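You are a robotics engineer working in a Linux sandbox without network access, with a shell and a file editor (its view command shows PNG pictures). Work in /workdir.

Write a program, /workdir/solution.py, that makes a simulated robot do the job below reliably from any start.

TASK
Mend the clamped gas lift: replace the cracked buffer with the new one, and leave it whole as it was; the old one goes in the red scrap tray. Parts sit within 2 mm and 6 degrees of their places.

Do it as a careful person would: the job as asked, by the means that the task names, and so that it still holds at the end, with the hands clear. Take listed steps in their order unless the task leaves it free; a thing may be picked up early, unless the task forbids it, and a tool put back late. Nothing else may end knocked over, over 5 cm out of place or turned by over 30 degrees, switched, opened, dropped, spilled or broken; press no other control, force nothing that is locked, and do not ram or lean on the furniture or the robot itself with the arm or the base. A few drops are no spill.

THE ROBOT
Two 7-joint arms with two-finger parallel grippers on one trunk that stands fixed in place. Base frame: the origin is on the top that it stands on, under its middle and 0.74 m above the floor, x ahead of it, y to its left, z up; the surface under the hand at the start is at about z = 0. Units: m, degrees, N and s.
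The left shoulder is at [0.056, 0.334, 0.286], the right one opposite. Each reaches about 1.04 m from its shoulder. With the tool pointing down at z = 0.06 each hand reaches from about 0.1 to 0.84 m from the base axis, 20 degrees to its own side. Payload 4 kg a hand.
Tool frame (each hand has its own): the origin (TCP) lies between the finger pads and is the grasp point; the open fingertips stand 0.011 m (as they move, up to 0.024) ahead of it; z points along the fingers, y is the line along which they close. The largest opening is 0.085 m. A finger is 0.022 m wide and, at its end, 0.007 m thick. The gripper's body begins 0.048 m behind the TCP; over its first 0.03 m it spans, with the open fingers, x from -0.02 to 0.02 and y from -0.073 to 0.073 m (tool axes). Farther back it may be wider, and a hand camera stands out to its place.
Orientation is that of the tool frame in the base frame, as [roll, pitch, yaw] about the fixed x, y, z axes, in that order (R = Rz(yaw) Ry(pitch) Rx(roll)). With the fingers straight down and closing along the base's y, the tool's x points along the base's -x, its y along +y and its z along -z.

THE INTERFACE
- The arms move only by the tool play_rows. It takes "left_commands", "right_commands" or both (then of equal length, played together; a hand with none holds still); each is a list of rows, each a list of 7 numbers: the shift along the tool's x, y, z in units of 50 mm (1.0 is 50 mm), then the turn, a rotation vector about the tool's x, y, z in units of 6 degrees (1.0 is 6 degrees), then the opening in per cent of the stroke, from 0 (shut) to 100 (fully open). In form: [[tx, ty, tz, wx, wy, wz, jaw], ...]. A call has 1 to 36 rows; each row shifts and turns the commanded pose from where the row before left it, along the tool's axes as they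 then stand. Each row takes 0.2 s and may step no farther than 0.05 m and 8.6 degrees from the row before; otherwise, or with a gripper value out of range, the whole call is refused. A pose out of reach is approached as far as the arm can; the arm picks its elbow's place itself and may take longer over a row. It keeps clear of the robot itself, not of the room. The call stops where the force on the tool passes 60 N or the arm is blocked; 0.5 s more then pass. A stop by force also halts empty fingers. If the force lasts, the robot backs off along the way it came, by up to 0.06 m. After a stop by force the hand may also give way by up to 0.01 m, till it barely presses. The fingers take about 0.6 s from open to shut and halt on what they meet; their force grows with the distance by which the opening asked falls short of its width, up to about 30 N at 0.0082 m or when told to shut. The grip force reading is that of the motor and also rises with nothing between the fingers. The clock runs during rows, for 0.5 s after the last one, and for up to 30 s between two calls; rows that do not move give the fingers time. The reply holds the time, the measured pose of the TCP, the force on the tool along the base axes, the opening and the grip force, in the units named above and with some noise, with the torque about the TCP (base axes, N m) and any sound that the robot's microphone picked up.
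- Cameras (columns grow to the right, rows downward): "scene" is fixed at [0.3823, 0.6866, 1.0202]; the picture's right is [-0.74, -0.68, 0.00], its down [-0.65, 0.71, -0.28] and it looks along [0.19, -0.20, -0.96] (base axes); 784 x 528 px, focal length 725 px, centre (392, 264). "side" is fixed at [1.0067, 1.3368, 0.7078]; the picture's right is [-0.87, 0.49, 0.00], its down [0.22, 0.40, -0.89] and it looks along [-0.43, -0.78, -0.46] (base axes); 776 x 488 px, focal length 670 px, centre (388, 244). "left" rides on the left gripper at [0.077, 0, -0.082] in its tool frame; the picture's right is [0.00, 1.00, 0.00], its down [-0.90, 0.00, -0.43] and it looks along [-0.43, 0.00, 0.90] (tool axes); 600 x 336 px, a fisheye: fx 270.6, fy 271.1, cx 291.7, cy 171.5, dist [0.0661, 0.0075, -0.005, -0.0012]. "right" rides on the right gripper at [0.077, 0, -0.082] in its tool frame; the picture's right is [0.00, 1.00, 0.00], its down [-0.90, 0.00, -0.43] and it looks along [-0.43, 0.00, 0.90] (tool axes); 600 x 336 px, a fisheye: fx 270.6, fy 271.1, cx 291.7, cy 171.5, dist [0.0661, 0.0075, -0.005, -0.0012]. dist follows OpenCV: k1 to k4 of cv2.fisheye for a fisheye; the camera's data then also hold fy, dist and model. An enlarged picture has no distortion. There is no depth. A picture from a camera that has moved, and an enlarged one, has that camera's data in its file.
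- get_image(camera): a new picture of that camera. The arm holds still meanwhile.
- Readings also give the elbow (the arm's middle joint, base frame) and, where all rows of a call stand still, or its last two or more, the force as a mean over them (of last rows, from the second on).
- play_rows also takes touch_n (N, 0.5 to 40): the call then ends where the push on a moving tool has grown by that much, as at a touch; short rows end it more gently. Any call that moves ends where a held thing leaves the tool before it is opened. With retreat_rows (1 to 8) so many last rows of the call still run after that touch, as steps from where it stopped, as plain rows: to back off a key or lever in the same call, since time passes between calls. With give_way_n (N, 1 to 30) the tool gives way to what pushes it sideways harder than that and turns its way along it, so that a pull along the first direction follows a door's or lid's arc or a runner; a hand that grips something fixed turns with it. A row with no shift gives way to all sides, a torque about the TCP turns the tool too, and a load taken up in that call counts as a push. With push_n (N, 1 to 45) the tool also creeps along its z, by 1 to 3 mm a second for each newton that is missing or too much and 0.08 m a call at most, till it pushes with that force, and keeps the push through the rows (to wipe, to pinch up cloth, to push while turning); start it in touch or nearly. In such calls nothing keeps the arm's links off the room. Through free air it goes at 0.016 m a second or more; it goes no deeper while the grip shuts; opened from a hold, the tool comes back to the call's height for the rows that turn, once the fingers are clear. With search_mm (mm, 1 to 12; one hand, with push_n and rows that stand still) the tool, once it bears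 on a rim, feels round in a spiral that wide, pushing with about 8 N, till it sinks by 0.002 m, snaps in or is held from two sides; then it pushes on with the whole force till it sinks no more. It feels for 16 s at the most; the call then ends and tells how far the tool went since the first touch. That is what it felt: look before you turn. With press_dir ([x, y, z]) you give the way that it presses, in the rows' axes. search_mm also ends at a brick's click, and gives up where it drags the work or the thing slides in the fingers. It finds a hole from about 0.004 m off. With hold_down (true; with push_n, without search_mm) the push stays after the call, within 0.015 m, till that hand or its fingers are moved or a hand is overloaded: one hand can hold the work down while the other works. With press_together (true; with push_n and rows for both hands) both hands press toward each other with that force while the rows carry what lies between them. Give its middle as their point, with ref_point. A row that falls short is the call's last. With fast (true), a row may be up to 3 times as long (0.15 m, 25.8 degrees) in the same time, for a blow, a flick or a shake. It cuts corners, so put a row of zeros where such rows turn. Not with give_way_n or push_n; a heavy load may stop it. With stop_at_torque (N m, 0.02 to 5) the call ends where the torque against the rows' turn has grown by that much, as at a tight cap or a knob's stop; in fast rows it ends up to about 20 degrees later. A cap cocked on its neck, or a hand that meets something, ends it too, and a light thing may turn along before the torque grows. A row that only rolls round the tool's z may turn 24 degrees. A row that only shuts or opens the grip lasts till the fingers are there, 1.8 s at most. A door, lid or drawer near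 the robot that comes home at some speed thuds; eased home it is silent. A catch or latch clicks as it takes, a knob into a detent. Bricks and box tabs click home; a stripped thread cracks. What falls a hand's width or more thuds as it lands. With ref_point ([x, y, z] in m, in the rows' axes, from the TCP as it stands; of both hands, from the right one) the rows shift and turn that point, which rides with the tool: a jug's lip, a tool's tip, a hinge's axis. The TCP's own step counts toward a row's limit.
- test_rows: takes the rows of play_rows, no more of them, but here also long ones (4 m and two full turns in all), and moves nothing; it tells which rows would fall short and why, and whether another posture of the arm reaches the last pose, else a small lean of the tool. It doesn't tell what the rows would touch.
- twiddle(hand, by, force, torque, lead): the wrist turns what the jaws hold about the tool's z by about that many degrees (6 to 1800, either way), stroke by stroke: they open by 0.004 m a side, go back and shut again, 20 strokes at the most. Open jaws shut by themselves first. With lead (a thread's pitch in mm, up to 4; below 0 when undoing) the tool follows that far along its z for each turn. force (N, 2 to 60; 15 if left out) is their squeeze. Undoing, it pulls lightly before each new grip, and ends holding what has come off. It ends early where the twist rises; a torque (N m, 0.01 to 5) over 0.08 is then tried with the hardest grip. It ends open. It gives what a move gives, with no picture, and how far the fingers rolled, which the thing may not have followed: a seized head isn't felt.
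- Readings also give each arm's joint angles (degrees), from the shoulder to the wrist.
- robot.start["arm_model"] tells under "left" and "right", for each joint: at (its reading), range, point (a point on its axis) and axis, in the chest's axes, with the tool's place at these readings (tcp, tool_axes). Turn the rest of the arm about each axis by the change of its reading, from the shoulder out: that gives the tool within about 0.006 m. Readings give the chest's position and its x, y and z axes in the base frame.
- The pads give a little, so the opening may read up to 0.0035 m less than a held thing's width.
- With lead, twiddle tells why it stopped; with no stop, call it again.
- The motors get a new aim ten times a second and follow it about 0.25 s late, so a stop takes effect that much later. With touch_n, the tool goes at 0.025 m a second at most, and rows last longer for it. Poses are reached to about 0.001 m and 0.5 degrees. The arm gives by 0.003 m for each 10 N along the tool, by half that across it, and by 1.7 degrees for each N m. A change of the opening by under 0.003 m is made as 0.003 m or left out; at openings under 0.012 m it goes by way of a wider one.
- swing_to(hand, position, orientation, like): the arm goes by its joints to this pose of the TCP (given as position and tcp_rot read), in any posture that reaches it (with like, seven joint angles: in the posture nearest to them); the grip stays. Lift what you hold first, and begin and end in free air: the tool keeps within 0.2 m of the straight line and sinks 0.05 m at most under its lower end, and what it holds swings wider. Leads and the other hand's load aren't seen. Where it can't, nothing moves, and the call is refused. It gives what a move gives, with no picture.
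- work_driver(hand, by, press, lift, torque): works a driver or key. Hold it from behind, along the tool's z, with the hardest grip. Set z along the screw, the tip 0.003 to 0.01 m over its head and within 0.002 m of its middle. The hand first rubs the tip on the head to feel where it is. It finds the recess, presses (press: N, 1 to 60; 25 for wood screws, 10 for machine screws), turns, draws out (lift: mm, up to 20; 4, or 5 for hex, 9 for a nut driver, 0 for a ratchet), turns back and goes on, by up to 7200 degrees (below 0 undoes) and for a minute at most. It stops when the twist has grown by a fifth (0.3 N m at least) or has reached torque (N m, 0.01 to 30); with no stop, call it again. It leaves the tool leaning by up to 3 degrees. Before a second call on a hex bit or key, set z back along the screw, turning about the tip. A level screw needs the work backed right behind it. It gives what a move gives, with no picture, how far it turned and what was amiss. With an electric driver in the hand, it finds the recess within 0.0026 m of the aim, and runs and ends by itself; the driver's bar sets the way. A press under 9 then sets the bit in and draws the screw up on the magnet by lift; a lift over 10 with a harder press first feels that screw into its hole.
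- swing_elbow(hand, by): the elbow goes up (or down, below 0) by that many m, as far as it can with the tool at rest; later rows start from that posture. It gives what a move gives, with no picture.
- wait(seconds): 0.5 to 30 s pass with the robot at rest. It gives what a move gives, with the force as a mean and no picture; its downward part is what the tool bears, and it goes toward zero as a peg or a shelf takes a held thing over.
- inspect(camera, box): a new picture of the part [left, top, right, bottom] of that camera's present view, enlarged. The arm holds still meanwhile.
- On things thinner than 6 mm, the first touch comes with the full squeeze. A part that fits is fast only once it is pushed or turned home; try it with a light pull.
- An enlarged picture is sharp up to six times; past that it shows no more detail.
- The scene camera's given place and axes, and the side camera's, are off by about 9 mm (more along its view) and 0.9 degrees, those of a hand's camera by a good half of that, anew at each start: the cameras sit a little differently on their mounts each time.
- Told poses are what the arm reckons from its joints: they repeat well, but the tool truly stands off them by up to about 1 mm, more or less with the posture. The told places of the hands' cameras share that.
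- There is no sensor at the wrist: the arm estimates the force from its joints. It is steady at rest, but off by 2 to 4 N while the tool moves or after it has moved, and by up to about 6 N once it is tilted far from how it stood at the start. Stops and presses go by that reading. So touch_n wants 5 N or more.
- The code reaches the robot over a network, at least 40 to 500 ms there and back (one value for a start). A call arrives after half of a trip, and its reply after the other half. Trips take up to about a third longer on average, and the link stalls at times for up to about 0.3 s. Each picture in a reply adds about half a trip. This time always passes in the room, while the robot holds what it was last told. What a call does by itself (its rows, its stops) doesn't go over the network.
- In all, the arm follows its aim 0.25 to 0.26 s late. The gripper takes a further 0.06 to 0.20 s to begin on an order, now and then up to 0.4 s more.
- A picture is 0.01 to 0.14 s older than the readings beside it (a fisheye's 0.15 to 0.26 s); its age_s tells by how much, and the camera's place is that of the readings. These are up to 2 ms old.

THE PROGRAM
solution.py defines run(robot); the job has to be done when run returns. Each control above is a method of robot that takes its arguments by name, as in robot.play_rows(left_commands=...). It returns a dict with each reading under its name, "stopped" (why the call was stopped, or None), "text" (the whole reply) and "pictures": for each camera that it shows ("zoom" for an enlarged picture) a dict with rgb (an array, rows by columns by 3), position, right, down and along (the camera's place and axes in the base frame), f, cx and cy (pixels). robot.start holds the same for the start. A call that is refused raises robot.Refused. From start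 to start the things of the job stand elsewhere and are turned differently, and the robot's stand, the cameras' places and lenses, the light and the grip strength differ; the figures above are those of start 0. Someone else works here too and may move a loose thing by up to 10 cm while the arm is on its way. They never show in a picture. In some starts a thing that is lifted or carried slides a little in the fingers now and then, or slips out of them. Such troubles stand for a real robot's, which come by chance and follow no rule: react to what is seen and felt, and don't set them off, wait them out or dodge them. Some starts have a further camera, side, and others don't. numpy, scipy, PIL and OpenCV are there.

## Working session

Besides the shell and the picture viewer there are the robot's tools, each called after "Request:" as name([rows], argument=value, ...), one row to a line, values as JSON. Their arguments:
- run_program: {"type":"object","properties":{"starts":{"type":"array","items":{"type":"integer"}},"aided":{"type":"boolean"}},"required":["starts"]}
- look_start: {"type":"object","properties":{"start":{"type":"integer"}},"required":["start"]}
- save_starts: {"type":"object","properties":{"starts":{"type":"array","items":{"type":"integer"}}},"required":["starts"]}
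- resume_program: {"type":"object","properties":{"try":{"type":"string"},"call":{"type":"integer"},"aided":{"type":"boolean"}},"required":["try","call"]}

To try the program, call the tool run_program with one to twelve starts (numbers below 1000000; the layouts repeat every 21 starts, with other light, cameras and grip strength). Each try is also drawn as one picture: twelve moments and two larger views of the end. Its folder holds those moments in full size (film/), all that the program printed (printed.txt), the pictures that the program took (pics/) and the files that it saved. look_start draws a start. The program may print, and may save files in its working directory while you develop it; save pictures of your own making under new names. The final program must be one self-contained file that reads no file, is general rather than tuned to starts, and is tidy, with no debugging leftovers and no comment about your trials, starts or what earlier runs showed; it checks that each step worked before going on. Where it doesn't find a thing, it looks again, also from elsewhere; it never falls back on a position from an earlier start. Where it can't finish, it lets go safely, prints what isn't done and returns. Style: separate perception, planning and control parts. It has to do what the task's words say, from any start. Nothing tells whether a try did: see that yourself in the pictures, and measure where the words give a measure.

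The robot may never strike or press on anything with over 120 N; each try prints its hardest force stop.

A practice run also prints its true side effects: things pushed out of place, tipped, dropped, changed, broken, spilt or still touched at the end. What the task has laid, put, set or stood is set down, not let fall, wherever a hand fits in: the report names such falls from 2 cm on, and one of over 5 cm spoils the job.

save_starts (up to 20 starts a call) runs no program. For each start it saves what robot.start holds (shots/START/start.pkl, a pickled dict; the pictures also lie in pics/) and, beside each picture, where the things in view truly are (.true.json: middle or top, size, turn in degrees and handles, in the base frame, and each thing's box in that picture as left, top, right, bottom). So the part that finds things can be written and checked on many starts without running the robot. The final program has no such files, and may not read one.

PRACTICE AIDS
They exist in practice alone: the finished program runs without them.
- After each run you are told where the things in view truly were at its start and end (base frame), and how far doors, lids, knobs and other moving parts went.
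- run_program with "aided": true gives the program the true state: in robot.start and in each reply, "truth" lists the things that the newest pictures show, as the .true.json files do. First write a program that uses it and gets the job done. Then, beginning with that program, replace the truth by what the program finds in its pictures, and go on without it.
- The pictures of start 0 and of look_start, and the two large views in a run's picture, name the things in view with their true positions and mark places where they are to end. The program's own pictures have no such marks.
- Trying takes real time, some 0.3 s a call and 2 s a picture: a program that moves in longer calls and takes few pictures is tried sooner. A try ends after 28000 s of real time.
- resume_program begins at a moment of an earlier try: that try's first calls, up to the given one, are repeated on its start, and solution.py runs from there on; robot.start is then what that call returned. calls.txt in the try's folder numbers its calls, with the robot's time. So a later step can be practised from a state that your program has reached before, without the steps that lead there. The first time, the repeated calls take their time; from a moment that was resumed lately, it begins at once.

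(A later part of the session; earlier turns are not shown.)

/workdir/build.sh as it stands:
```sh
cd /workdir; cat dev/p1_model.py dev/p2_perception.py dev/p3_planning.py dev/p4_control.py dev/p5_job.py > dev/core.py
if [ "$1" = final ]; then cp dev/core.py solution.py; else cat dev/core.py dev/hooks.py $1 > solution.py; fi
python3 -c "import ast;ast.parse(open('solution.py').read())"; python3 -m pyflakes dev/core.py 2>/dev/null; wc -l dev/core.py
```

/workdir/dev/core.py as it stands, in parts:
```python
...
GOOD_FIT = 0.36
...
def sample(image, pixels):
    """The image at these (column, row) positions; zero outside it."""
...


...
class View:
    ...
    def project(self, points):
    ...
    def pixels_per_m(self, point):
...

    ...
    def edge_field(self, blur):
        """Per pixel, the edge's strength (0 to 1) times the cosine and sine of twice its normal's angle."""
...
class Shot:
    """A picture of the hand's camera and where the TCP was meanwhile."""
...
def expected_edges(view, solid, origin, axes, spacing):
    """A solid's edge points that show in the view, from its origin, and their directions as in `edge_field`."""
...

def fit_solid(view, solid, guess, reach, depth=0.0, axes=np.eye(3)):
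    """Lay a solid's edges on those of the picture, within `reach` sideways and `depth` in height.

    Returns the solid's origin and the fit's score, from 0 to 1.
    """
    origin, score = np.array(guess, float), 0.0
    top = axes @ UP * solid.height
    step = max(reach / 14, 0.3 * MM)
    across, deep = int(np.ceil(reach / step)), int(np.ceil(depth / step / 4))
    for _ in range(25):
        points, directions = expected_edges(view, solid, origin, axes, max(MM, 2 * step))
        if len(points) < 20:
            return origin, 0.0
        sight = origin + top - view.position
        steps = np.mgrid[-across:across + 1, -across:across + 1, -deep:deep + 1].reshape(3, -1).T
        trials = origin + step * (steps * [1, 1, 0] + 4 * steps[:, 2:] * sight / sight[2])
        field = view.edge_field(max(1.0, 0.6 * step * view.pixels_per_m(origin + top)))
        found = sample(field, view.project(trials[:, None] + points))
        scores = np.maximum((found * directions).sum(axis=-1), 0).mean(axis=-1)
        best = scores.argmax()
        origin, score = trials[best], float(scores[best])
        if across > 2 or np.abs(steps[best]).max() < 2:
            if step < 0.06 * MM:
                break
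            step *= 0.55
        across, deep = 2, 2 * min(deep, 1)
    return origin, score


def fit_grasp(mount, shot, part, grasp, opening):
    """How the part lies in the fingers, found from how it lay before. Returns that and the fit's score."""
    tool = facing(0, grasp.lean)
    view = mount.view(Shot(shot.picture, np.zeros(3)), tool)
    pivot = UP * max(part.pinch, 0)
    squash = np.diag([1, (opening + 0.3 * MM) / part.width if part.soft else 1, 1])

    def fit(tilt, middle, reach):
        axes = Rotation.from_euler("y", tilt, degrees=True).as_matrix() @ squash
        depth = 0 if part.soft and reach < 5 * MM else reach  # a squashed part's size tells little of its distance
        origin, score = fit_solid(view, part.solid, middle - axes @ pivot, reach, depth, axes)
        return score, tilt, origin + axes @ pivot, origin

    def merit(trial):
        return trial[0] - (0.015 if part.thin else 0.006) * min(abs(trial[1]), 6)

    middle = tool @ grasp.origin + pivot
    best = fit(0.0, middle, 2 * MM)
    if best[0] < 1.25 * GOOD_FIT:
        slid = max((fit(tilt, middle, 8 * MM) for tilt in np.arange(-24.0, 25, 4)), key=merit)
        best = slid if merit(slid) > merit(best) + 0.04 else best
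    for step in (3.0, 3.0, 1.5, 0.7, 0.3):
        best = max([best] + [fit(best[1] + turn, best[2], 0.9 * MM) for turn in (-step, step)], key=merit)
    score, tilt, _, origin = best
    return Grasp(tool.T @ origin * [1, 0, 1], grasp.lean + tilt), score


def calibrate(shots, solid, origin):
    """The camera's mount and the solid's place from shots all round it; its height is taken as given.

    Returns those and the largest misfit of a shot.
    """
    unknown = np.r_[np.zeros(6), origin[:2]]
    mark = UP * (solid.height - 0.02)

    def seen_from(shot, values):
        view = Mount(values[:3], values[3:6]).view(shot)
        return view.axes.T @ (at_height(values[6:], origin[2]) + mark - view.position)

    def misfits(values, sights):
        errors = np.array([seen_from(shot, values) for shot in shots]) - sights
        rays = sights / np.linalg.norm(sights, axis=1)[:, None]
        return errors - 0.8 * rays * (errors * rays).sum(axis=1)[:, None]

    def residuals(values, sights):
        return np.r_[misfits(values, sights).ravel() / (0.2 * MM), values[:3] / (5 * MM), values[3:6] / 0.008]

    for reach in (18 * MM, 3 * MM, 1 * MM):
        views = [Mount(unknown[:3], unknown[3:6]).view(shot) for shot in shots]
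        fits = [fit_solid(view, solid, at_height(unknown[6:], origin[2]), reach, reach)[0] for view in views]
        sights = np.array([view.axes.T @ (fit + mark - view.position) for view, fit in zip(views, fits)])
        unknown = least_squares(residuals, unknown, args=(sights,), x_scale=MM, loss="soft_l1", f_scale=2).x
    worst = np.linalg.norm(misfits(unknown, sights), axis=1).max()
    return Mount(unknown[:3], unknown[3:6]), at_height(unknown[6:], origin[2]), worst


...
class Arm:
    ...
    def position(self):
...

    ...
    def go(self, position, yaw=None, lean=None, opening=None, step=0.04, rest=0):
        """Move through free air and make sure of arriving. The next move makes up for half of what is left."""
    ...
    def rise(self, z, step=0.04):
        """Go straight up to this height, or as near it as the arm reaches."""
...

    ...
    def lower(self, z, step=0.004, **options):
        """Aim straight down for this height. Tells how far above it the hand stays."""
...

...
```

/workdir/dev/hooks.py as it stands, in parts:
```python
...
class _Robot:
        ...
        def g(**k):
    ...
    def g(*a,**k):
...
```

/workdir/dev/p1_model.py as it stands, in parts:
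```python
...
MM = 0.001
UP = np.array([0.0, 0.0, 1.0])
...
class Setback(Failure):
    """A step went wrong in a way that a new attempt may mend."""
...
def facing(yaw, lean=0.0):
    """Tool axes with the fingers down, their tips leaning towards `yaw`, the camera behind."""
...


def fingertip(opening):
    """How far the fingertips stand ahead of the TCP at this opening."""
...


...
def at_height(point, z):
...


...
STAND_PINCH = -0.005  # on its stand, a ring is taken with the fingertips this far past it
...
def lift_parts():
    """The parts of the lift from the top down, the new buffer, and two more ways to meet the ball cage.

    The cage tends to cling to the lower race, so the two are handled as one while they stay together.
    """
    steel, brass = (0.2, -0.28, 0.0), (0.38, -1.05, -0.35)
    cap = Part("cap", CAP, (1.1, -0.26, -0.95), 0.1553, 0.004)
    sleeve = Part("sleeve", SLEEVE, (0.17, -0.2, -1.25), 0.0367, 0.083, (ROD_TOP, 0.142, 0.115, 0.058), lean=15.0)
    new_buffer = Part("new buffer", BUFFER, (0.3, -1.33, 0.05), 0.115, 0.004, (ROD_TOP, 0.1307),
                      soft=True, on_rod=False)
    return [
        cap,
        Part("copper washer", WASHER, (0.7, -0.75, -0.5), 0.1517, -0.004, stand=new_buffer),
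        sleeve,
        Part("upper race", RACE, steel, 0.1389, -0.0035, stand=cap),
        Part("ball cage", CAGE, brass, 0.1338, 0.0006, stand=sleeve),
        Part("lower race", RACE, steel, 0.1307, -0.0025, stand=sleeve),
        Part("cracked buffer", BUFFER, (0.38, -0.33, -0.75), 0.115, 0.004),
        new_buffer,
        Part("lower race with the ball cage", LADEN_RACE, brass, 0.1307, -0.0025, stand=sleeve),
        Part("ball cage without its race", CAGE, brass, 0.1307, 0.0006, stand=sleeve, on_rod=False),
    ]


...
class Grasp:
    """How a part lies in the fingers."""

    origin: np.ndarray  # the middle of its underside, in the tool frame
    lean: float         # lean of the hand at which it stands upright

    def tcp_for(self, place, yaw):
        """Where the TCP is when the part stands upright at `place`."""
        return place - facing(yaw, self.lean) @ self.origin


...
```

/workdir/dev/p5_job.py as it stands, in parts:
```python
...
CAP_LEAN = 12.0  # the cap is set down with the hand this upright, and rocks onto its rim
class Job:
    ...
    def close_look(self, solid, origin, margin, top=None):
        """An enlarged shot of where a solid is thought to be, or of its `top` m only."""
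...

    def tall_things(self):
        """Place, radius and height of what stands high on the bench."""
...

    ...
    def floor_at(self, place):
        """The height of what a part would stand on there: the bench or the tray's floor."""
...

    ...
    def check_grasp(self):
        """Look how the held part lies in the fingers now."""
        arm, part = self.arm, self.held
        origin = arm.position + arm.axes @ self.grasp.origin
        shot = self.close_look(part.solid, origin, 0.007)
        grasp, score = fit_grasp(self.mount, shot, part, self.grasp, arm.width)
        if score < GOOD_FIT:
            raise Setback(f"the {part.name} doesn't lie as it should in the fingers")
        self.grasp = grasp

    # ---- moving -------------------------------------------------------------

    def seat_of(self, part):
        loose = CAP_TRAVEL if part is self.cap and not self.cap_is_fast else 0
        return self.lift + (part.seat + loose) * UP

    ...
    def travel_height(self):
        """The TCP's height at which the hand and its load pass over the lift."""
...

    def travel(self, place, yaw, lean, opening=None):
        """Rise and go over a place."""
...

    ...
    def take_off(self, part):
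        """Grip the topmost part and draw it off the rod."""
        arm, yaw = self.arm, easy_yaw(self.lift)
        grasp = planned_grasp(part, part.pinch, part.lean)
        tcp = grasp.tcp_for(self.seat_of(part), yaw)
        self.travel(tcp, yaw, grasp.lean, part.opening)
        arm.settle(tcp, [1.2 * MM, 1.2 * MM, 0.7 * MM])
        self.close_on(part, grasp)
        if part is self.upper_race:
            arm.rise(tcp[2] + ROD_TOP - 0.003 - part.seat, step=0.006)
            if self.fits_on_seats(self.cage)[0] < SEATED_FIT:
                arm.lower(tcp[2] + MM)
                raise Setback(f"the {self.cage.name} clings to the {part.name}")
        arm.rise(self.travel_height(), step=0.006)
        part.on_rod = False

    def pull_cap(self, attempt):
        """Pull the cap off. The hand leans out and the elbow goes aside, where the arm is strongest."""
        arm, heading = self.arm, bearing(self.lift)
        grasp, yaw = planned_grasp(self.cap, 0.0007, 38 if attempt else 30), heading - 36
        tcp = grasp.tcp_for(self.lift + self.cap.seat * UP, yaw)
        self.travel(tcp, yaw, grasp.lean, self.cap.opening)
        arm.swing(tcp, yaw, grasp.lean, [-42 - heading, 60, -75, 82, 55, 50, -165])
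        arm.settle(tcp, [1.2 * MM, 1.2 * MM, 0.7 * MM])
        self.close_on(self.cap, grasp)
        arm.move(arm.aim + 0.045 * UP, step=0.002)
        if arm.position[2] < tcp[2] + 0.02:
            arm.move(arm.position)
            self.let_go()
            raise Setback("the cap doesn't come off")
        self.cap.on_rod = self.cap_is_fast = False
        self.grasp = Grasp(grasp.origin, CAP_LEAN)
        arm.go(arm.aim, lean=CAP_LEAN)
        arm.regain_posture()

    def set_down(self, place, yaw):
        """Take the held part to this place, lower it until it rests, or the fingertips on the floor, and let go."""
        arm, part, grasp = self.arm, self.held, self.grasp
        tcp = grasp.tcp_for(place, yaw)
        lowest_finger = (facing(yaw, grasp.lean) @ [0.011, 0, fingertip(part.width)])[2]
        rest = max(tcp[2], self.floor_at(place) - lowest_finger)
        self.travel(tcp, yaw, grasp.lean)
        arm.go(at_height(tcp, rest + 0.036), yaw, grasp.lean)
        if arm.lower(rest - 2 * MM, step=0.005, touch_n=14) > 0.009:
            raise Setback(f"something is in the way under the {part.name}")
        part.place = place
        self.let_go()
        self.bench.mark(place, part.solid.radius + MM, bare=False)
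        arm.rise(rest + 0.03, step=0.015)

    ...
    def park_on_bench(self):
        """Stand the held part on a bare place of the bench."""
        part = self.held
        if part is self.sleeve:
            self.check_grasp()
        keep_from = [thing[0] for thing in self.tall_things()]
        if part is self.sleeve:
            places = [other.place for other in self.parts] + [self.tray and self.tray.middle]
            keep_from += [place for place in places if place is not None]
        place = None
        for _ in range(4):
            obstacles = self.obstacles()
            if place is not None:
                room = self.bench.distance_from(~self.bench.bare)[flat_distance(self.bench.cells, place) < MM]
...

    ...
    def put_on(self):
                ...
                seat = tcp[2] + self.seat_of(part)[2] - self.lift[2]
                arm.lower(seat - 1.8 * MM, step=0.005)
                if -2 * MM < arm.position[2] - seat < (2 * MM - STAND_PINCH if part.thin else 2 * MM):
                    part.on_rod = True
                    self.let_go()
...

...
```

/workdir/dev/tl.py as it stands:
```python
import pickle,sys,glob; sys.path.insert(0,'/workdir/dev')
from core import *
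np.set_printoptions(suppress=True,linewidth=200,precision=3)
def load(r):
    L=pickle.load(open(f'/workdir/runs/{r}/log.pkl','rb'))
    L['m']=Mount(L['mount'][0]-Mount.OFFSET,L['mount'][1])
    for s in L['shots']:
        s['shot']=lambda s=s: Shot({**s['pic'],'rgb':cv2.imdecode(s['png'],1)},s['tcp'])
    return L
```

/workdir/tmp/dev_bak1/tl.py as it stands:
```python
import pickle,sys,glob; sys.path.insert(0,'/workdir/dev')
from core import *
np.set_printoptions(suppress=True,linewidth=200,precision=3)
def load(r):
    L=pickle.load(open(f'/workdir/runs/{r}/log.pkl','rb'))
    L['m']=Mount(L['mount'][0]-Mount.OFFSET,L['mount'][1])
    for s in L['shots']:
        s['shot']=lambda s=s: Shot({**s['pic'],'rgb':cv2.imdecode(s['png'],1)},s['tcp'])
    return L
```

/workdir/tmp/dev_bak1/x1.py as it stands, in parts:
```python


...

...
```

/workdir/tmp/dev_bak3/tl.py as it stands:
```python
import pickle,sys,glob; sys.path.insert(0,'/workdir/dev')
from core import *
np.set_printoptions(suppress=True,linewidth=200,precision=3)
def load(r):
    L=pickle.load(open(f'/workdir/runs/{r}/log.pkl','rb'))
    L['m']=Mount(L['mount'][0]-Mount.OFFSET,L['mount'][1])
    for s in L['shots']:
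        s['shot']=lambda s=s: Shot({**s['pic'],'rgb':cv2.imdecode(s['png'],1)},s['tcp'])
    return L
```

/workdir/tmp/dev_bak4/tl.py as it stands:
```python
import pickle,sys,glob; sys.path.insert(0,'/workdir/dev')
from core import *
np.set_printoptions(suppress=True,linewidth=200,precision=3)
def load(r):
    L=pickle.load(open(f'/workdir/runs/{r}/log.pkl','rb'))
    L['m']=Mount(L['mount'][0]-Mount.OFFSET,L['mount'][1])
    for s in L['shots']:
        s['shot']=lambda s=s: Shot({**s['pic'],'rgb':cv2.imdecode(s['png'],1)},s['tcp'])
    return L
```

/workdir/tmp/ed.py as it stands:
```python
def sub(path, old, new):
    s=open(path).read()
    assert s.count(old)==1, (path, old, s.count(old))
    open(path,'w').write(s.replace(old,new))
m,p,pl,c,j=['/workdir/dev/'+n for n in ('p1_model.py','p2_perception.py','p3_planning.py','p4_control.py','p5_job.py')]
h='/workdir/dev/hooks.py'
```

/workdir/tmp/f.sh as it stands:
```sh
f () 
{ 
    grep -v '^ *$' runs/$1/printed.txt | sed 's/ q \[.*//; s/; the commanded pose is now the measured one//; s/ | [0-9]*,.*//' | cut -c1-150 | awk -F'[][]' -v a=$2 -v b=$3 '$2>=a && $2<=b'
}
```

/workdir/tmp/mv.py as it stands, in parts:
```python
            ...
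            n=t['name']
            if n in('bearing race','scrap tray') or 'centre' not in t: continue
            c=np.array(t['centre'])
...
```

View /workdir/tmp/a.png

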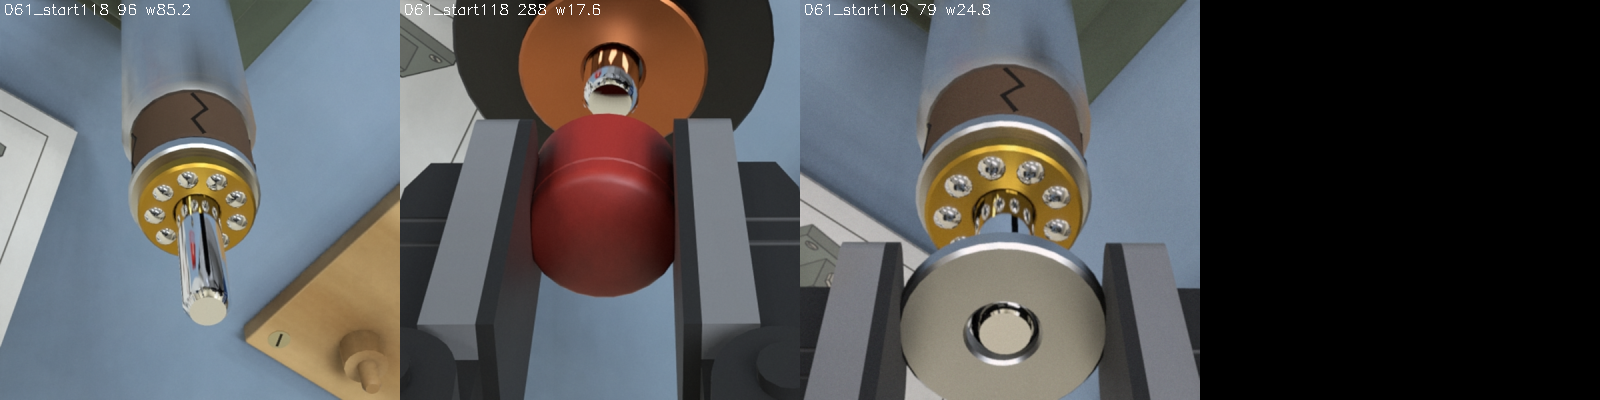

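```bash
cd /workdir; for r in 050_start15 051_start15 052_start15 053_start2 054_start15 056_start6 057_start1 058_start1; do echo "== $r: $(wc -l < runs/$r/calls.txt) calls"; grep -v '^ *$' runs/$r/printed.txt | sed 's/ q \[.*//' | cut -c1-210 | tail -7; done; cat dev/x1.py
```

```text
== 050_start15: 178 calls
  File "solution.py", line 1544, in run
    tr('start')
    ~~^^^^^^^^^
  File "solution.py", line 1543, in tr
    print(tag,'t',r['clock'],'p',_mm(arm.position),'w',arm.width,'g',arm.reply['left_grasp_force'],[(t['name'][:4],_mm(np.array(t['centre'])-arm.position).tolist(),t.get('yaw'),t.get('tilt')) for t in T])
                  ~^^^^^^^^^
KeyError: 'clock'
== 051_start15: 200 calls
way t 352.4 p [518.1 367.4 205.8] w 0.0248 g 18.5 [('bear', [-0.1, -0.4, -22.8], -149.0, 0), ('ball', [-0.1, -0.4, -18.8], -149.0, 0)]
way t 353.9 p [550.6 391.2 206.8] w 0.0248 g 18.5 [('bear', [-0.6, -0.2, -22.8], -146.0, 0), ('ball', [-0.6, -0.2, -18.8], -146.0, 0)]
way t 355.3 p [581.4 414.2 206.1] w 0.0248 g 19.2 [('bear', [-0.4, 0.8, -23.1], -144.0, 0), ('ball', [-0.4, -0.2, -19.1], -144.0, 0)]
way t 356.9 p [612.7 438.1 205.9] w 0.0248 g 18.3 [('bear', [0.3, -0.1, -22.9], -142.0, 0), ('ball', [0.3, -0.1, -18.9], -142.0, 0)]
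way t 358.4 p [644.6 461.9 206.5] w 0.0248 g 18.5 [('bear', [0.4, 0.1, -23.5], -139.0, 0), ('ball', [0.4, 0.1, -19.5], -139.0, 0)]
way t 360.0 p [676.2 484.9 205.7] w 0.0248 g 18.1 [('bear', [-0.2, 0.1, -22.7], -137.0, 0), ('ball', [-0.2, 0.1, -18.7], -137.0, 0)]
way t 361.6 p [707.7 508.9 206.4] w 0.0248 g 18.7 [('bear', [0.3, 0.1, -23.4], -134.0, 0), ('ball', [0.3, 0.1, -19.4], -135.0, 0)]
== 052_start15: 179 calls
    ~~~~~~~^^^^^^^^^^^^^^^^^^^^^^^^^^^^^^^^^^^^^^^^^^^^^^^^^^^^^^^^^^^^^^^^^^^^^^
  File "solution.py", line 1488, in g
    try: r=f(*a,**k)
           ~^^^^^^^^
  File "solution.py", line 798, in go
    raise Setback("the arm was stopped on its way")
<run_path>.Setback: the arm was stopped on its way
== 053_start2: 190 calls
there 0.0248 20.8
back 0.0248 20.4
there 0.0248 20.0
back 0.0248 20.6
there 0.0248 20.5
back 0.0248 20.2
end t 357.9 p [423.8 289.2 207.2] w 0.0248 g 20.2 [('bear', [0.2, -0.2, -21.2], -159.0, 0), ('ball', [-0.8, -0.2, -17.2], -158.0, 0)]
== 054_start15: 199 calls
there 0.0244 18.0; back 0.0244 18.6
there 0.0244 18.7; back 0.0244 18.3
there 0.0244 18.5; back 0.0244 18.0
there 0.0244 18.5; back 0.0244 18.4
there 0.0233 18.8; back 0.0233 18.5
there 0.0233 18.9; back 0.0233 19.5
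end t 398.2 p [422.4 297.5 206.8] w 0.0233 g 19.5 [('bear', [0.6, 0.5, -19.8], -141.0, 1), ('ball', [-0.4, -0.5, -15.8], -131.0, 1)]
== 056_start6: 188 calls
back t 313.7 p [645.9 653.9  49. ] w 0.0179 g 31.2 [('new ', [-0.9, 0.1, -17.0], 104.0, 0)]
there t 317.7 p [545.4 453.2 208. ] w 0.0179 g 30.1 [('new ', [0.6, 0.8, -15.0], 104.0, 0)]
back t 321.9 p [645.  653.3  47. ] w 0.0179 g 30.9 [('new ', [0.0, 0.7, -15.0], 104.0, 0)]
there t 325.7 p [545.2 453.6 207.6] w 0.0179 g 30.4 [('new ', [-0.2, 0.4, -14.6], 104.0, 0)]
back t 329.8 p [645.4 652.9  47.4] w 0.0179 g 31.5 [('new ', [-0.4, 1.1, -15.4], 104.0, 0)]
there t 333.8 p [544.8 453.6 208. ] w 0.0179 g 30.6 [('new ', [0.2, 0.4, -16.0], 104.0, 0)]
back t 337.8 p [646.  653.4  48.6] w 0.0179 g 31.0 [('new ', [-1.0, 0.6, -16.6], 104.0, 0)]
== 057_start1: 167 calls
grip w 0.0248 [('bear', [-0.4, 0.4, -19.7], -132.0, 2), ('ball', [-0.4, -0.6, -15.7], -132.0, 2)]
up w 0.0231 [('bear', [-1.1, 0.5, -19.7], -120.0, 3), ('ball', [-1.1, 0.5, -15.7], -129.0, 3)]
22.8 22.8 22.8 22.8 22.8 22.8 22.8 22.8 22.8 22.8 22.8 22.8 22.8 22.8 22.8 end w 0.0228 [('bear', [-4.1, 0.1, -3.3], -119.0, 12), ('ball', [-11.1, 0.1, -0.3], -119.0, 12)]
== 058_start1: 155 calls
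grip w 0.0231 [('bear', [0.0, -0.4, -20.1], -135.0, 0), ('ball', [0.0, -0.4, -16.1], -135.0, 0)]
up w 0.0231 [('bear', [0.1, 0.1, -20.4], -135.0, 0), ('ball', [0.1, 0.1, -16.4], -135.0, 0)]
23.1 23.1 23.1 23.1 23.1 23.1 23.1 23.1 23.1 23.1 23.1 [53]    ! play_rows heard: thud stopped in row 5 (left hand): the held thing left the tool; the commanded pose is now the measured one p [619.7 441.7 206.9
[53] SETBACK in move : it left the fingers p [619.7 441.7 206.9] aim [619.7 441.7 206.9] w 0.0207
lost w 0.0207 []

def run(robot):
    robot=_Robot(robot)
    job=Job(robot); arm=job.arm
    TURN=-16; WAIT=0; STEP=0.04
    arm.opening=0.0351
    def tr(tag):
        r=robot.get_image(camera='left'); T=[t for t in r['truth'] if ('race' in t['name'] or 'cage' in t['name']) and t['centre'][2]>0.1]
        print(tag,'w',arm.width,[(t['name'][:4],_mm(np.array(t['centre'])-arm.position).tolist(),t.get('yaw'),t.get('tilt')) for t in T])
    try:
        arm.move(yaw=arm.yaw+TURN,rest=1+WAIT)
        arm.grip(0.0251,0.0208); tr('grip')
        arm.rise(TRAVEL,step=0.006); tr('up')
        a=arm.aim.copy(); b=np.array([0.5,0.35,TRAVEL]); y0=arm.yaw
        for k in range(15):
            arm.move(b,yaw=y0-20,step=STEP); arm.move(b-0.1*UP,step=STEP); arm.move(b,step=STEP); arm.move(a,yaw=y0,step=STEP)
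            print('%.1f'%(arm.width*1000),end=' ')
        tr('end')
    except Setback: tr('lost')
    print(' '*2500)
```

```bash
cd /workdir; grep -h INJECT runs/0*/printed.txt | sed 's/lower race with the ball cage/PAIR/; s/bearing r/r/g' | cut -c1-190; python3 tmp/mv.py 061 2>&1 | cut -c1-200 | tail; python3 tmp/mv.py 060 2>&1 | cut -c1-200 | tail; . tmp/f.sh; f 061_start122 151 175;  f 061_start118 284 300
```

```text
[190] INJECT PAIR [565.7 402.7 206.5] [('r', [531, 375, 2], 0), ('ball cage', [531, 375, 6], 0), ('r', [568, 539, 16], 0)]
[99] INJECT PAIR [566.1 395.  206.6] [('r', [630, 466, 2], 0), ('ball cage', [630, 510, 3], 0), ('r', [568, 537, 16], 0)]
[54] INJECT copper washer [625.  511.7 207.2] [('copper wa', [617, 506, 1], 180)]
[83] INJECT upper race [622.7 418.6 207.1] [('r', [672, 473, 133], 0), ('ball cage', [672, 473, 137], 0), ('r', [617, 422, 2], 180)]
[169] INJECT PAIR [569.9 377.4 206.9] [('r', [534, 338, 2], 0), ('ball cage', [540, 335, 6], 0), ('r', [617, 422, 2], 180)]
[132] INJECT copper washer [562.5 425.6 206.1] [('copper wa', [589, 374, 5], 180)]
[183] INJECT PAIR [526.3 372.5 206.6] [('r', [480, 340, 2], 0), ('ball cage', [484, 285, 3], 0), ('r', [568, 539, 16], 1)]
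[100] INJECT PAIR [581.6 493.3 206.8] [('r', [621, 503, 4], 167), ('ball cage', [611, 484, 3], 180), ('r', [607, 406, 16], 2)]
[136] INJECT copper washer [515.4 395.2 206.4] [('copper wa', [538, 444, 1], 0)]
[180] INJECT PAIR [620.  411.  207.9] [('r', [579, 364, 2], 0), ('ball cage', [580, 365, 6], 0), ('r', [574, 552, 16], 0)]
[101] INJECT PAIR [566.7 395.  207.3] [('r', [591, 410, 6], 180), ('ball cage', [596, 422, 9], 15), ('r', [569, 539, 16], 0)]
[54] INJECT copper washer [627.4 511.7 206.7] [('copper wa', [652, 580, 1], 0)]
[87] INJECT upper race [623.2 418.6 207.1] [('r', [672, 473, 133], 0), ('ball cage', [672, 473, 137], 0), ('r', [586, 391, 2], 0)]
[169] INJECT PAIR [570.3 377.3 206.6] [('r', [560, 353, 2], 0), ('ball cage', [620, 325, 11], 121), ('r', [586, 391, 2], 0)]
[135] INJECT copper washer [562.7 423.8 206.2] [('copper wa', [552, 432, 26], 0)]
[178] INJECT PAIR [527.4 372.7 206.4] [('r', [477, 333, 2], 0), ('ball cage', [478, 333, 6], 0), ('r', [567, 535, 16], 0)]
[96] INJECT PAIR [619.1 531.1 207.3] [('r', [642, 529, 2], 0), ('ball cage', [644, 533, 6], 0), ('r', [609, 405, 16], 0)]
[137] INJECT copper washer [516.4 394.3 206.6] [('copper wa', [544, 453, 1], 0)]
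[100] INJECT PAIR [644.6 455.9 207.1] [('r', [452, 317, 12], 90), ('ball cage', [622, 588, 10], 90), ('r', [561, 326, 16], 0)]
061_start114 []
061_start115 []
061_start116 []
061_start117 []
061_start118 []
061_start119 []
061_start120 []
061_start121 []
061_start122 ["new buffer calls 148-158 by 71 (['locate', 'search_poses', 'survey'])"]
061_start123 ["new buffer calls 39-52 by 98 (['locate', 'search_poses', 'survey'])"]
060_start102 []
060_start103 []
060_start105 []
060_start106 []
060_start107 []
060_start108 []
060_start109 []
060_start110 []
060_start111 []
060_start112 ["retaining cap calls 277-284 by 68 (['locate', 'search_poses', 'survey'])"]
[151] grip new buffer w 17.9 ask 0.0 g 29.9 z 28.7 settle 
[154]    ! play_rows heard: thud stopped in row 9 (left hand): the held thing left the tool p [662.  542.  205.6] F [0.8, 0.8, -0.5] w 0.0
[154] SETBACK in move : it left the fingers p [662.  542.  205.6] aim [662.  542.  205.6] w 0.0
[154] RECOVER new buffer
[159]   seen new buffer [662.  542.    0.5] -> None [0.24, 0.7] [0.31, -1.31, 0.1] | yaw -101 lean 0 room 9
[160]   seen new buffer [648.  552.4   0.5] -> [648.8 553.5   0.5] [0.7] [0.31, -1.32, 0.05]
[163]   seen new buffer [648.8 553.5   0.5] -> [649.1 553.3   0.5] [0.65] [0.32, -1.43, -0.02] | yaw -39 lean 12 room 7
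[166] grip new buffer w 19.1 ask 0.0 g 29.9 z 31.2 settle 
[170]   grasp [ 5.2  0.  29.9] -> [ 5.7  0.  29.8] lean 12.0->11.3 score 0.53 w 18.9
[284] grip cap w 17.6 ask 0.0 g 28.8 z 28.6 settle 
[288]   grasp [ 0.1  0.  28.5] -> [-0.6 -0.  26.7] lean 0.0->-3.0 score 0.57 w 17.6
[288] SETBACK in put_on : the cap has turned in the fingers p [707.1 509.4 206. ] aim [706.9 509.2 207. ] w 0.0176
[288] RECOVER cap
[295]   set [614.8 399.3  -0.1] yaw -15 lean -3 room 12
[299]   seen cap [614.8 399.3  -0.1] -> [614.9 399.7  -0.1] [0.68] [0.96, -0.2, -1.05] | yaw -15 lean -3 room 12
```

```bash
cd /workdir/tmp; cat > e2.py <<'E'
from ed import *
sub(p,'''def fit_solid(view, solid, guess, reach, depth=0.0, axes=np.eye(3)):''','''def edge_scores(view, origins, points, directions, step):
    """For origins that lie about `step` apart, how well the picture shows the edge points from each."""
    nearest = (origins.mean(axis=0) + points)[points[:, 2].argmax()]
    field = view.edge_field(max(1.0, 0.6 * step * view.pixels_per_m(nearest)))
    found = sample(field, view.project(origins[:, None] + points))
    return np.maximum((found * directions).sum(axis=-1), 0).mean(axis=-1)


def fit_solid(view, solid, guess, reach, depth=0.0, axes=np.eye(3)):''')
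sub(p,'''        field = view.edge_field(max(1.0, 0.6 * step * view.pixels_per_m(origin + top)))
        found = sample(field, view.project(trials[:, None] + points))
        scores = np.maximum((found * directions).sum(axis=-1), 0).mean(axis=-1)
''','''        scores = edge_scores(view, trials, points, directions, step)
''')
old=open(p).read(); a=old.index('def fit_grasp'); b=old.index('def calibrate')
new='''def fit_grasp(mount, shot, part, grasp, opening):
    """How the part lies in the fingers, found from how it lay before. Returns that and the fit's score."""
    tool, solid = facing(0, grasp.lean), part.solid
    view = mount.view(Shot(shot.picture, np.zeros(3)), tool)
    pivot = UP * max(part.pinch, 0)
    squash = np.diag([1, (opening + 0.3 * MM) / part.width if part.soft else 1, 1])

    def tilted(tilt):
        return Rotation.from_euler("y", grasp.slant + tilt, degrees=True).as_matrix() @ squash

    def fit(tilt, middle, reach):
        axes = tilted(tilt)
        depth = 0 if part.soft else reach  # a squashed part's size tells little of its distance
        origin, score = fit_solid(view, solid, middle - axes @ pivot, reach, depth, axes)
        return score, tilt, origin + axes @ pivot, origin

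    def search(tilt, middle):
        axes = tilted(tilt)
        trials = middle + np.mgrid[-14:15, 0:1, -24:25].reshape(3, -1).T * MM
        trials = trials[(trials - pivot)[:, 2] + solid.height > -grasp.finger_depth(part)]
        edges = expected_edges(view, solid, middle - axes @ pivot, axes, 2 * MM)
        return fit(tilt, trials[edge_scores(view, trials - axes @ pivot, *edges, MM).argmax()], 2 * MM)

    def merit(trial):
        return trial[0] - (0.015 if part.thin else 0.006) * min(abs(trial[1]), 6)

    before = tool @ grasp.origin + tilted(0) @ pivot
    best = fit(0.0, before, 2 * MM)
    if best[0] < 1.25 * GOOD_FIT:
        slid = max((search(tilt, before) for tilt in np.arange(-32.0, 33, 4)), key=merit)
        best = slid if merit(slid) > merit(best) + 0.04 else best
    for step in (3.0, 3.0, 1.5, 0.7, 0.3):
        best = max([best] + [fit(best[1] + turn, best[2], 0.9 * MM) for turn in (-step, step)], key=merit)
    score, tilt, _, origin = best
    return Grasp(tool.T @ origin * [1, 0, 1], grasp.lean + tilt, grasp.slant), score


'''
open(p,'w').write(old[:a]+new+old[b:])
sub(m,'''    lean: float         # lean of the hand at which it stands upright

    def tcp_for(self, place, yaw):
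        """Where the TCP is when the part stands upright at `place`."""
        return place - facing(yaw, self.lean) @ self.origin
''','''    lean: float         # lean of the hand with which it is carried and put down
    slant: float = 0.0  # how much more the hand would have to lean for the part to be upright

    def tcp_for(self, place, yaw):
        """Where the TCP is when the part stands at `place`."""
        return place - facing(yaw, self.lean) @ self.origin

    def finger_depth(self, part):
        """How far the lowest corner of the fingertips is below the TCP."""
        return -(facing(0, self.lean) @ [0.011 * np.sign(self.lean), 0, fingertip(part.width)])[2]

    def overhang(self, part):
        """How far the fingertips reach down past the part's underside."""
        return max(self.finger_depth(part) - self.tcp_for(np.zeros(3), 0)[2], 0.0)

    def limited(self, least, most):
        """The same hold, with the hand's lean as near to uprighting the part as these limits allow."""
        lean = float(np.clip(self.lean + self.slant, least, most))
        return Grasp(self.origin, lean, self.lean + self.slant - lean)
''')
E
python3 e2.py; cd ..; sh build.sh final; cd dev; cat > t22.py <<'E'
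from tl import *
import time,os
rng=np.random.default_rng(0)
P={p.name:p for p in lift_parts()}
for r in sys.argv[2:]:
  L=load(r)
  for s in L['shots']:
    if 'check_grasp' not in s['why']: continue
    part=P[s['held']]; g=Grasp(*s['grasp']); shot=s['shot']()
    t=time.time(); g0,s0=fit_grasp(L['m'],shot,part,g,s['w']); t=time.time()-t
    out='%s %d %-12s %s lean %.1f->%.1f %.2f %.1fs'%(r[4:],s['n'],part.name[-12:],((g0.origin-g.origin)*1e3).round(1),g.lean,g0.lean,s0,t)
    if sys.argv[1]=='p':
      for k in range(2):
        d=np.array([rng.uniform(-6,6),0,rng.uniform(-12,4 if part.thin else 10)])*MM; dl=rng.uniform(-15,15)
        piv=UP*max(part.pinch,0)
        o=g0.origin+facing(0,g0.lean).T@piv-facing(0,g0.lean+dl).T@piv+d
        t=time.time(); g1,s1=fit_grasp(L['m'],shot,part,Grasp(o,g0.lean+dl),s['w']); t=time.time()-t
        out+=' | %s %.0f: %s %.1f %.2f %.1fs'%((d*1e3).round(0)[::2],dl,((g1.origin-g0.origin)*1e3).round(1)[::2],g1.lean-g0.lean,s1,t)
    print(out)
    if r.endswith('116'): break
E
python3 t22.py p 061_start116 061_start113 061_start118 061_start120
```

```text
1569 dev/core.py
start116 65 sleeve       [ 4.4  0.  13.4] lean 15.0->14.7 0.59 2.4s | [ 2. -6.] -14: [0.2 0.1] 0.1 0.58 2.4s | [-6.  6.] 12: [-0.   0.4] 0.4 0.58 2.3s
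start113 65 sleeve       [ 0.4 -0.  -0.3] lean 15.0->14.7 0.59 0.6s | [1. 4.] 1: [0.2 0.4] 0.5 0.59 2.6s | [5. 6.] -15: [ 0.1 -0.1] 0.1 0.59 2.3s
start113 153 new buffer   [-0.2  0.  -0. ] lean 0.0->-0.7 0.46 0.8s | [  4. -11.] 7: [ 0.5 -0.8] 0.1 0.47 0.9s | [-4.  7.] 1: [ 0.7 -1.1] 0.1 0.47 0.7s
start113 179 he ball cage [-0.7  0.   1.7] lean 0.0->-1.5 0.60 0.4s | [-2. -5.] -14: [-0.2  0.1] -0.7 0.61 2.0s | [-5. -1.] 4: [-0.1  0. ] -0.3 0.61 1.8s
start113 203 upper race   [-0.3 -0.   0.7] lean 0.0->0.0 0.63 0.3s | [ 1. -6.] 15: [-0.2  0.3] -0.7 0.63 1.3s | [ 6. -1.] 5: [ 0. -0.] -0.1 0.63 1.2s
start113 225 sleeve       [ 0.3 -0.  -0.4] lean 15.0->15.3 0.57 0.6s | [ 2. -3.] -11: [-0.1 -0. ] -0.0 0.57 2.6s | [ 3. -0.] -6: [-5.1  1.4] -3.9 0.45 2.6s
start113 253 opper washer [0.3 0.  0. ] lean 0.0->0.0 0.65 0.3s | [-0.  2.] 13: [-0.2  0.3] -0.2 0.65 1.4s | [-2. -3.] -5: [-0.6  0.8] -1.1 0.64 0.4s
start113 277 cap          [-1.1 -0.   1.3] lean 0.0->-0.7 0.62 0.2s | [ 1. -5.] -3: [ 0.1 -0.6] -2.2 0.61 0.2s | [ 5. -7.] 4: [-0.2  0.9] 5.5 0.62 0.8s
start118 65 sleeve       [ 0.2 -0.   0.4] lean 15.0->15.0 0.62 0.7s | [-5.  6.] 9: [0.2 0. ] 0.1 0.62 2.8s | [-3.  7.] -13: [-0.1  0. ] -0.0 0.62 2.5s
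start118 162 new buffer   [ 0.4  0.  -0. ] lean 0.0->-0.4 0.56 0.2s | [-2. -9.] -1: [-3.2  3.3] -3.0 0.50 0.9s | [ 4. -7.] -13: [-5.3  5.4] -4.7 0.45 0.9s
start118 186 he ball cage [-0.2 -0.   0.1] lean 0.0->0.0 0.58 0.4s | [-1. -9.] -12: [ 0.2 -0.3] 0.1 0.58 2.1s | [ 1. -7.] 5: [ 0.5 -0.6] 0.9 0.58 1.9s
start118 214 upper race   [-0.1 -0.   0.3] lean 0.0->0.0 0.62 0.3s | [-4.  3.] -4: [-0.2  0.3] -0.6 0.62 0.3s | [-5. -2.] 13: [-0.1  0.1] -0.3 0.62 1.2s
start118 236 sleeve       [-0.3 -0.   0.1] lean 15.0->15.0 0.62 0.6s | [-1.  9.] -0: [0.3 0.1] 0.3 0.62 2.7s | [-1.  2.] 15: [-0. -0.] -0.0 0.62 2.5s
start118 264 opper washer [-0.1 -0.  -0.1] lean 0.0->0.0 0.67 0.3s | [ 5. -5.] 8: [ 0.  -0.1] 0.0 0.68 1.5s | [-0. -4.] 9: [-0.1  0.1] -0.1 0.68 1.4s
start118 288 cap          [-0.7 -0.  -1.8] lean 0.0->-3.0 0.57 0.2s | [-1.  4.] 6: [0.2 0.9] 7.8 0.53 0.2s | [ 5. -9.] 7: [-0.  0.] 0.2 0.57 0.8s
start118 309 cap          [-0.4  0.   0.9] lean 0.0->-0.4 0.55 0.2s | [5. 9.] -15: [ 0.  -0.4] -2.3 0.55 0.8s | [ 4. 10.] 14: [0.5 0.5] 8.9 0.55 0.9s
start120 65 sleeve       [ 0.6  0.  -0.3] lean 15.0->15.7 0.60 0.6s | [-4.  9.] 12: [-0.3 -0.2] -0.3 0.59 2.6s | [ 4. -1.] -8: [-0.1  0.1] -0.0 0.61 2.6s
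start120 153 new buffer   [ 0.1  0.  -0. ] lean 0.0->-0.4 0.56 0.2s | [4. 8.] -7: [-2.8  2.5] -2.3 0.39 0.9s | [ 0. -2.] 13: [ 1.2 -1.4] 0.5 0.51 1.0s
start120 177 he ball cage [-0.6  0.   0.8] lean 0.0->-0.7 0.63 0.4s | [-6. -0.] 3: [ 0.1 -0.1] 0.1 0.63 1.9s | [-6. -0.] -15: [-0.  -0.1] -0.3 0.64 1.9s
start120 201 upper race   [0.1 0.  0.3] lean 0.0->0.0 0.64 0.3s | [ 3. -4.] 13: [-0.1  0.2] -0.2 0.64 1.4s | [-5.  1.] -13: [-0.2  0.3] -0.3 0.64 1.5s
start120 223 sleeve       [ 0.2  0.  -0.1] lean 15.0->15.3 0.56 0.7s | [-2. -3.] 14: [-4.5  1.6] -1.7 0.43 2.7s | [ 1. -6.] -8: [-0.1  0. ] -0.0 0.56 2.7s
start120 251 opper washer [-0.2  0.  -0.2] lean 0.0->0.0 0.68 0.3s | [ 5. -8.] -11: [-0.3  0.3] -0.4 0.69 1.7s | [-3. -3.] 2: [-0.1  0.1] -0.2 0.69 1.5s
start120 273 cap          [-0.4  0.   1. ] lean 0.0->0.0 0.54 0.2s | [4. 0.] -6: [-0.1 -0.2] -2.6 0.55 0.8s | [-1.  6.] 4: [-0.3  0.3] -0.2 0.54 0.8s
```

```bash
cd /workdir/tmp; cat > e3.py <<'E'
from ed import *
sub(p,'''    before = tool @ grasp.origin + tilted(0) @ pivot
    best = fit(0.0, before, 2 * MM)
    if best[0] < 1.25 * GOOD_FIT:
        slid = max((search(tilt, before) for tilt in np.arange(-32.0, 33, 4)), key=merit)
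        best = slid if merit(slid) > merit(best) + 0.04 else best
    for step in (3.0, 3.0, 1.5, 0.7, 0.3):
        best = max([best] + [fit(best[1] + turn, best[2], 0.9 * MM) for turn in (-step, step)], key=merit)
''','''    def refine(trial):
        for step in (3.0, 3.0, 1.5, 0.7, 0.3):
            trial = max([trial] + [fit(trial[1] + turn, trial[2], 0.9 * MM) for turn in (-step, step)], key=merit)
        return trial

    before = tool @ grasp.origin + tilted(0) @ pivot
    best = refine(fit(0.0, before, 2 * MM))
    if best[0] < 1.3 * GOOD_FIT:
        trials = sorted((search(tilt, before) for tilt in np.arange(-32.0, 33, 4)), key=merit)
        slid = max(map(refine, trials[-3:]), key=merit)
        best = slid if merit(slid) > merit(best) + 0.04 else best
''')
sub(m,'''        """The same hold, with the hand's lean as near to uprighting the part as these limits allow."""
        lean = float(np.clip(self.lean + self.slant, least, most))
        return Grasp(self.origin, lean, self.lean + self.slant - lean)
''','''        """The same hold with the hand's lean kept within these limits."""
        lean = float(np.clip(self.lean, least, most))
        return Grasp(self.origin, lean, self.slant + self.lean - lean)
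''')
sub(j,'''        """Look how the held part lies in the fingers now."""
        arm, part = self.arm, self.held
        origin = arm.position + arm.axes @ self.grasp.origin
        shot = self.close_look(part.solid, origin, 0.007)
        grasp, score = fit_grasp(self.mount, shot, part, self.grasp, arm.width)
        if score < GOOD_FIT:
            raise Setback(f"the {part.name} doesn't lie as it should in the fingers")
        self.grasp = grasp
''','''        """Look how the held part lies in the fingers now; tells whether that could be made out."""
        arm, part = self.arm, self.held
        origin = arm.position + arm.axes @ self.grasp.origin
        shot = self.close_look(part.solid, origin, 0.012)
        grasp, score = fit_grasp(self.mount, shot, part, self.grasp, arm.width)
        if score > GOOD_FIT:
            self.grasp = grasp.limited(0.5 * part.lean - 2, 40)
        return score > GOOD_FIT
''')
sub(j,'''        self.grasp = Grasp(grasp.origin, CAP_LEAN)
''','''        self.grasp = grasp.limited(0, CAP_LEAN)
''')
sub(j,'''        arm, part, grasp = self.arm, self.held, self.grasp
        tcp = grasp.tcp_for(place, yaw)
        lowest_finger = (facing(yaw, grasp.lean) @ [0.011, 0, fingertip(part.width)])[2]
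        rest = max(tcp[2], self.floor_at(place) - lowest_finger)
        self.travel(tcp, yaw, grasp.lean)
        arm.go(at_height(tcp, rest + 0.036), yaw, grasp.lean)
        if arm.lower(rest - 2 * MM, step=0.005, touch_n=14) > 0.009:
            raise Setback(f"something is in the way under the {part.name}")
''','''        arm, part = self.arm, self.held
        self.travel(self.grasp.tcp_for(place, yaw), yaw, self.grasp.lean)
        arm.go(self.grasp.tcp_for(place, yaw) + (0.036 + self.grasp.overhang(part)) * UP, rest=1)
        self.check_grasp()
        if abs(self.grasp.lean - arm.lean) > 10:
            raise Setback(f"the {part.name} has turned in the fingers")
        tcp, overhang = self.grasp.tcp_for(place, yaw), self.grasp.overhang(part)
        rest = max(tcp[2], self.floor_at(place) + self.grasp.finger_depth(part))
        arm.go(tcp + (0.026 + overhang) * UP, lean=self.grasp.lean)
        arm.lower(rest - 2 * MM, step=0.005, touch_n=14)
        if arm.position[2] > tcp[2] + overhang + 0.007:
            raise Setback(f"something is in the way under the {part.name}")
''')
sub(j,'''        if part is self.sleeve:
            self.check_grasp()
        keep_from = [thing[0] for thing in self.tall_things()]
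        if part is self.sleeve:
''','''        keep_from = [thing[0] for thing in self.tall_things()]
        if part is self.sleeve:
''')
sub(j,'''        arm.rise(self.travel_height(), step=0.006)
        part.on_rod = False
''','''        arm.rise(self.travel_height(), step=0.006)
        part.on_rod = False
        if part is self.sleeve:
            self.check_grasp()  # if it has slid down, it isn't clear of the rod yet
''')
sub(j,'''            self.check_grasp()
            if not (-15 if part.thin else 0.5 * part.lean - 3) < self.grasp.lean < 42:
                raise Setback(f"the {part.name} has turned in the fingers")
            self.grasp.lean = max(self.grasp.lean, -2)  # a ring goes on a little aslant too
''','''            if not self.check_grasp() or abs(np.radians(self.grasp.slant)) * part.solid.height > MM:
                raise Setback(f"the {part.name} doesn't lie as it should in the fingers")
''')
sub(j,'''                arm.lower(seat - 1.8 * MM, step=0.005)
                if -2 * MM < arm.position[2] - seat < (2 * MM - STAND_PINCH if part.thin else 2 * MM):
''','''                arm.lower(seat - 1.8 * MM, step=0.005, touch_n=22)
                if -2 * MM < arm.position[2] - seat < 2 * MM + self.grasp.overhang(part):
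''')
E
python3 e3.py; cd ..; sh build.sh; cd dev; python3 t22.py p 061_start113 061_start120; grep -n "def put_on" -A26 p5_job.py
```

```text
1575 dev/core.py
start113 65 sleeve       [ 0.4 -0.  -0.3] lean 15.0->14.7 0.59 0.6s | [ 2. -6.] -14: [ 0.1 -0. ] 0.0 0.59 4.1s | [-6.  6.] 12: [0.1 0. ] 0.1 0.59 4.7s
start113 153 new buffer   [-0.2  0.  -0. ] lean 0.0->-0.7 0.46 1.2s | [1. 4.] 1: [ 1.5 -2. ] 0.5 0.48 1.2s | [5. 6.] -15: [ 1.7 -2.3] 0.5 0.48 1.2s
start113 179 he ball cage [-0.7  0.   1.7] lean 0.0->-1.5 0.60 0.5s | [  4. -11.] 7: [-0.4  0.4] -0.9 0.60 0.5s | [-4.  2.] 1: [ 0.2 -0.3] 0.1 0.60 0.5s
start113 203 upper race   [-0.3 -0.   0.7] lean 0.0->0.0 0.63 0.3s | [-2. -5.] -14: [-0.4  0.5] -0.9 0.63 2.1s | [-5. -1.] 4: [ 0.1 -0.1] -0.1 0.63 0.3s
start113 225 sleeve       [ 0.3 -0.  -0.4] lean 15.0->15.3 0.57 0.6s | [ 1. -4.] 15: [ 0.1 -0.1] 0.0 0.57 4.5s | [6. 3.] 5: [0.  0.2] 0.1 0.57 4.8s
start113 253 opper washer [0.3 0.  0. ] lean 0.0->0.0 0.65 0.4s | [ 2. -6.] -11: [-0.2  0.4] -0.3 0.65 2.4s | [ 3. -4.] -6: [-0.7  1. ] -1.2 0.64 0.3s
start113 277 cap          [-1.1 -0.   1.3] lean 0.0->-0.7 0.62 0.2s | [-0.  8.] 13: [0.5 0.8] 10.5 0.61 0.2s | [-2.  1.] -5: [ 0.2 -0.6] -2.0 0.61 0.2s
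start120 65 sleeve       [ 0.6  0.  -0.3] lean 15.0->15.7 0.60 0.7s | [ 1. -5.] -3: [-0.1  0.1] -0.1 0.61 4.5s | [ 5. -7.] 4: [-0.2  0.2] -0.0 0.60 4.7s
start120 153 new buffer   [ 0.1  0.  -0. ] lean 0.0->-0.4 0.56 0.2s | [-5.  6.] 9: [ 0.4 -0.5] 0.1 0.56 1.4s | [-3.  7.] -13: [ 0.9 -1. ] 0.5 0.53 1.5s
start120 177 he ball cage [-0.6  0.   0.8] lean 0.0->-0.7 0.63 0.5s | [ -2. -10.] -1: [-0.2  0.2] -0.6 0.63 3.4s | [ 4. -8.] -13: [ 0.  -0.1] -0.2 0.64 4.1s
start120 201 upper race   [0.1 0.  0.3] lean 0.0->0.0 0.64 0.3s | [-1. -9.] -12: [-0.2  0.2] -0.2 0.64 2.6s | [ 1. -7.] 5: [0. 0.] 0.3 0.64 0.5s
start120 223 sleeve       [ 0.2  0.  -0.1] lean 15.0->15.3 0.56 0.8s | [-4.  9.] -4: [-0.1  0.1] -0.0 0.56 6.0s | [-5.  2.] 13: [-0.1  0.1] 0.0 0.56 5.6s
start120 251 opper washer [-0.2  0.  -0.2] lean 0.0->0.0 0.68 0.3s | [-1.  3.] -0: [-0.   0.1] -0.0 0.68 0.4s | [-1. -2.] 15: [-0.1  0.1] -0.1 0.69 2.2s
start120 273 cap          [-0.4  0.   1. ] lean 0.0->0.0 0.54 0.2s | [ 5. -2.] 8: [0.3 0.6] 7.4 0.51 0.2s | [-0. -0.] 9: [0.3 0.6] 7.8 0.51 0.2s
432:    def put_on(self):
433-        """Thread the held part on the rod and lower it to its seat; where it catches, try a little aside."""
434-        arm, part, yaw = self.arm, self.held, easy_yaw(self.lift)
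435-        for aside in np.array([(0, 0, 0), (0.8, 0, 0), (-0.8, 0, 0), (0, 0.8, 0), (0, -0.8, 0)]) * MM:
436-            self.travel(self.grasp.tcp_for(self.lift, yaw), yaw, self.grasp.lean)
437-            if not self.check_grasp() or abs(np.radians(self.grasp.slant)) * part.solid.height > MM:
438-                raise Setback(f"the {part.name} doesn't lie as it should in the fingers")
439-            tcp = self.grasp.tcp_for(self.lift, yaw) + facing(yaw) @ aside
440-            arm.go(at_height(tcp, arm.aim[2]), lean=self.grasp.lean)
441-            arm.settle(tcp + (ROD_TOP + 2.5 * MM) * UP, [0.6 * MM, 0.6 * MM, 1.5 * MM])
442-            probe = 3.2 * MM if part.thin else 5 * MM
443-            if all(arm.get_past(tcp[2] + ledge, probe) for ledge in part.ledges):
444-                seat = tcp[2] + self.seat_of(part)[2] - self.lift[2]
445-                arm.lower(seat - 1.8 * MM, step=0.005, touch_n=22)
446-                if -2 * MM < arm.position[2] - seat < 2 * MM + self.grasp.overhang(part):
447-                    part.on_rod = True
448-                    self.let_go()
449-                    arm.rise(TRAVEL, step=0.015)
450-                    if self.is_on_seat(part):
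451-                        return
452-                    raise Setback(f"the {part.name} isn't on its seat")
453-            arm.rise(self.travel_height(), step=0.006)
454-        raise Setback(f"the {part.name} doesn't go on the rod")
455-
456-    def press_cap(self):
457-        """Press the cap with the shut fingertips until it clicks, and feel that it is home."""
458-        arm = self.arm
```

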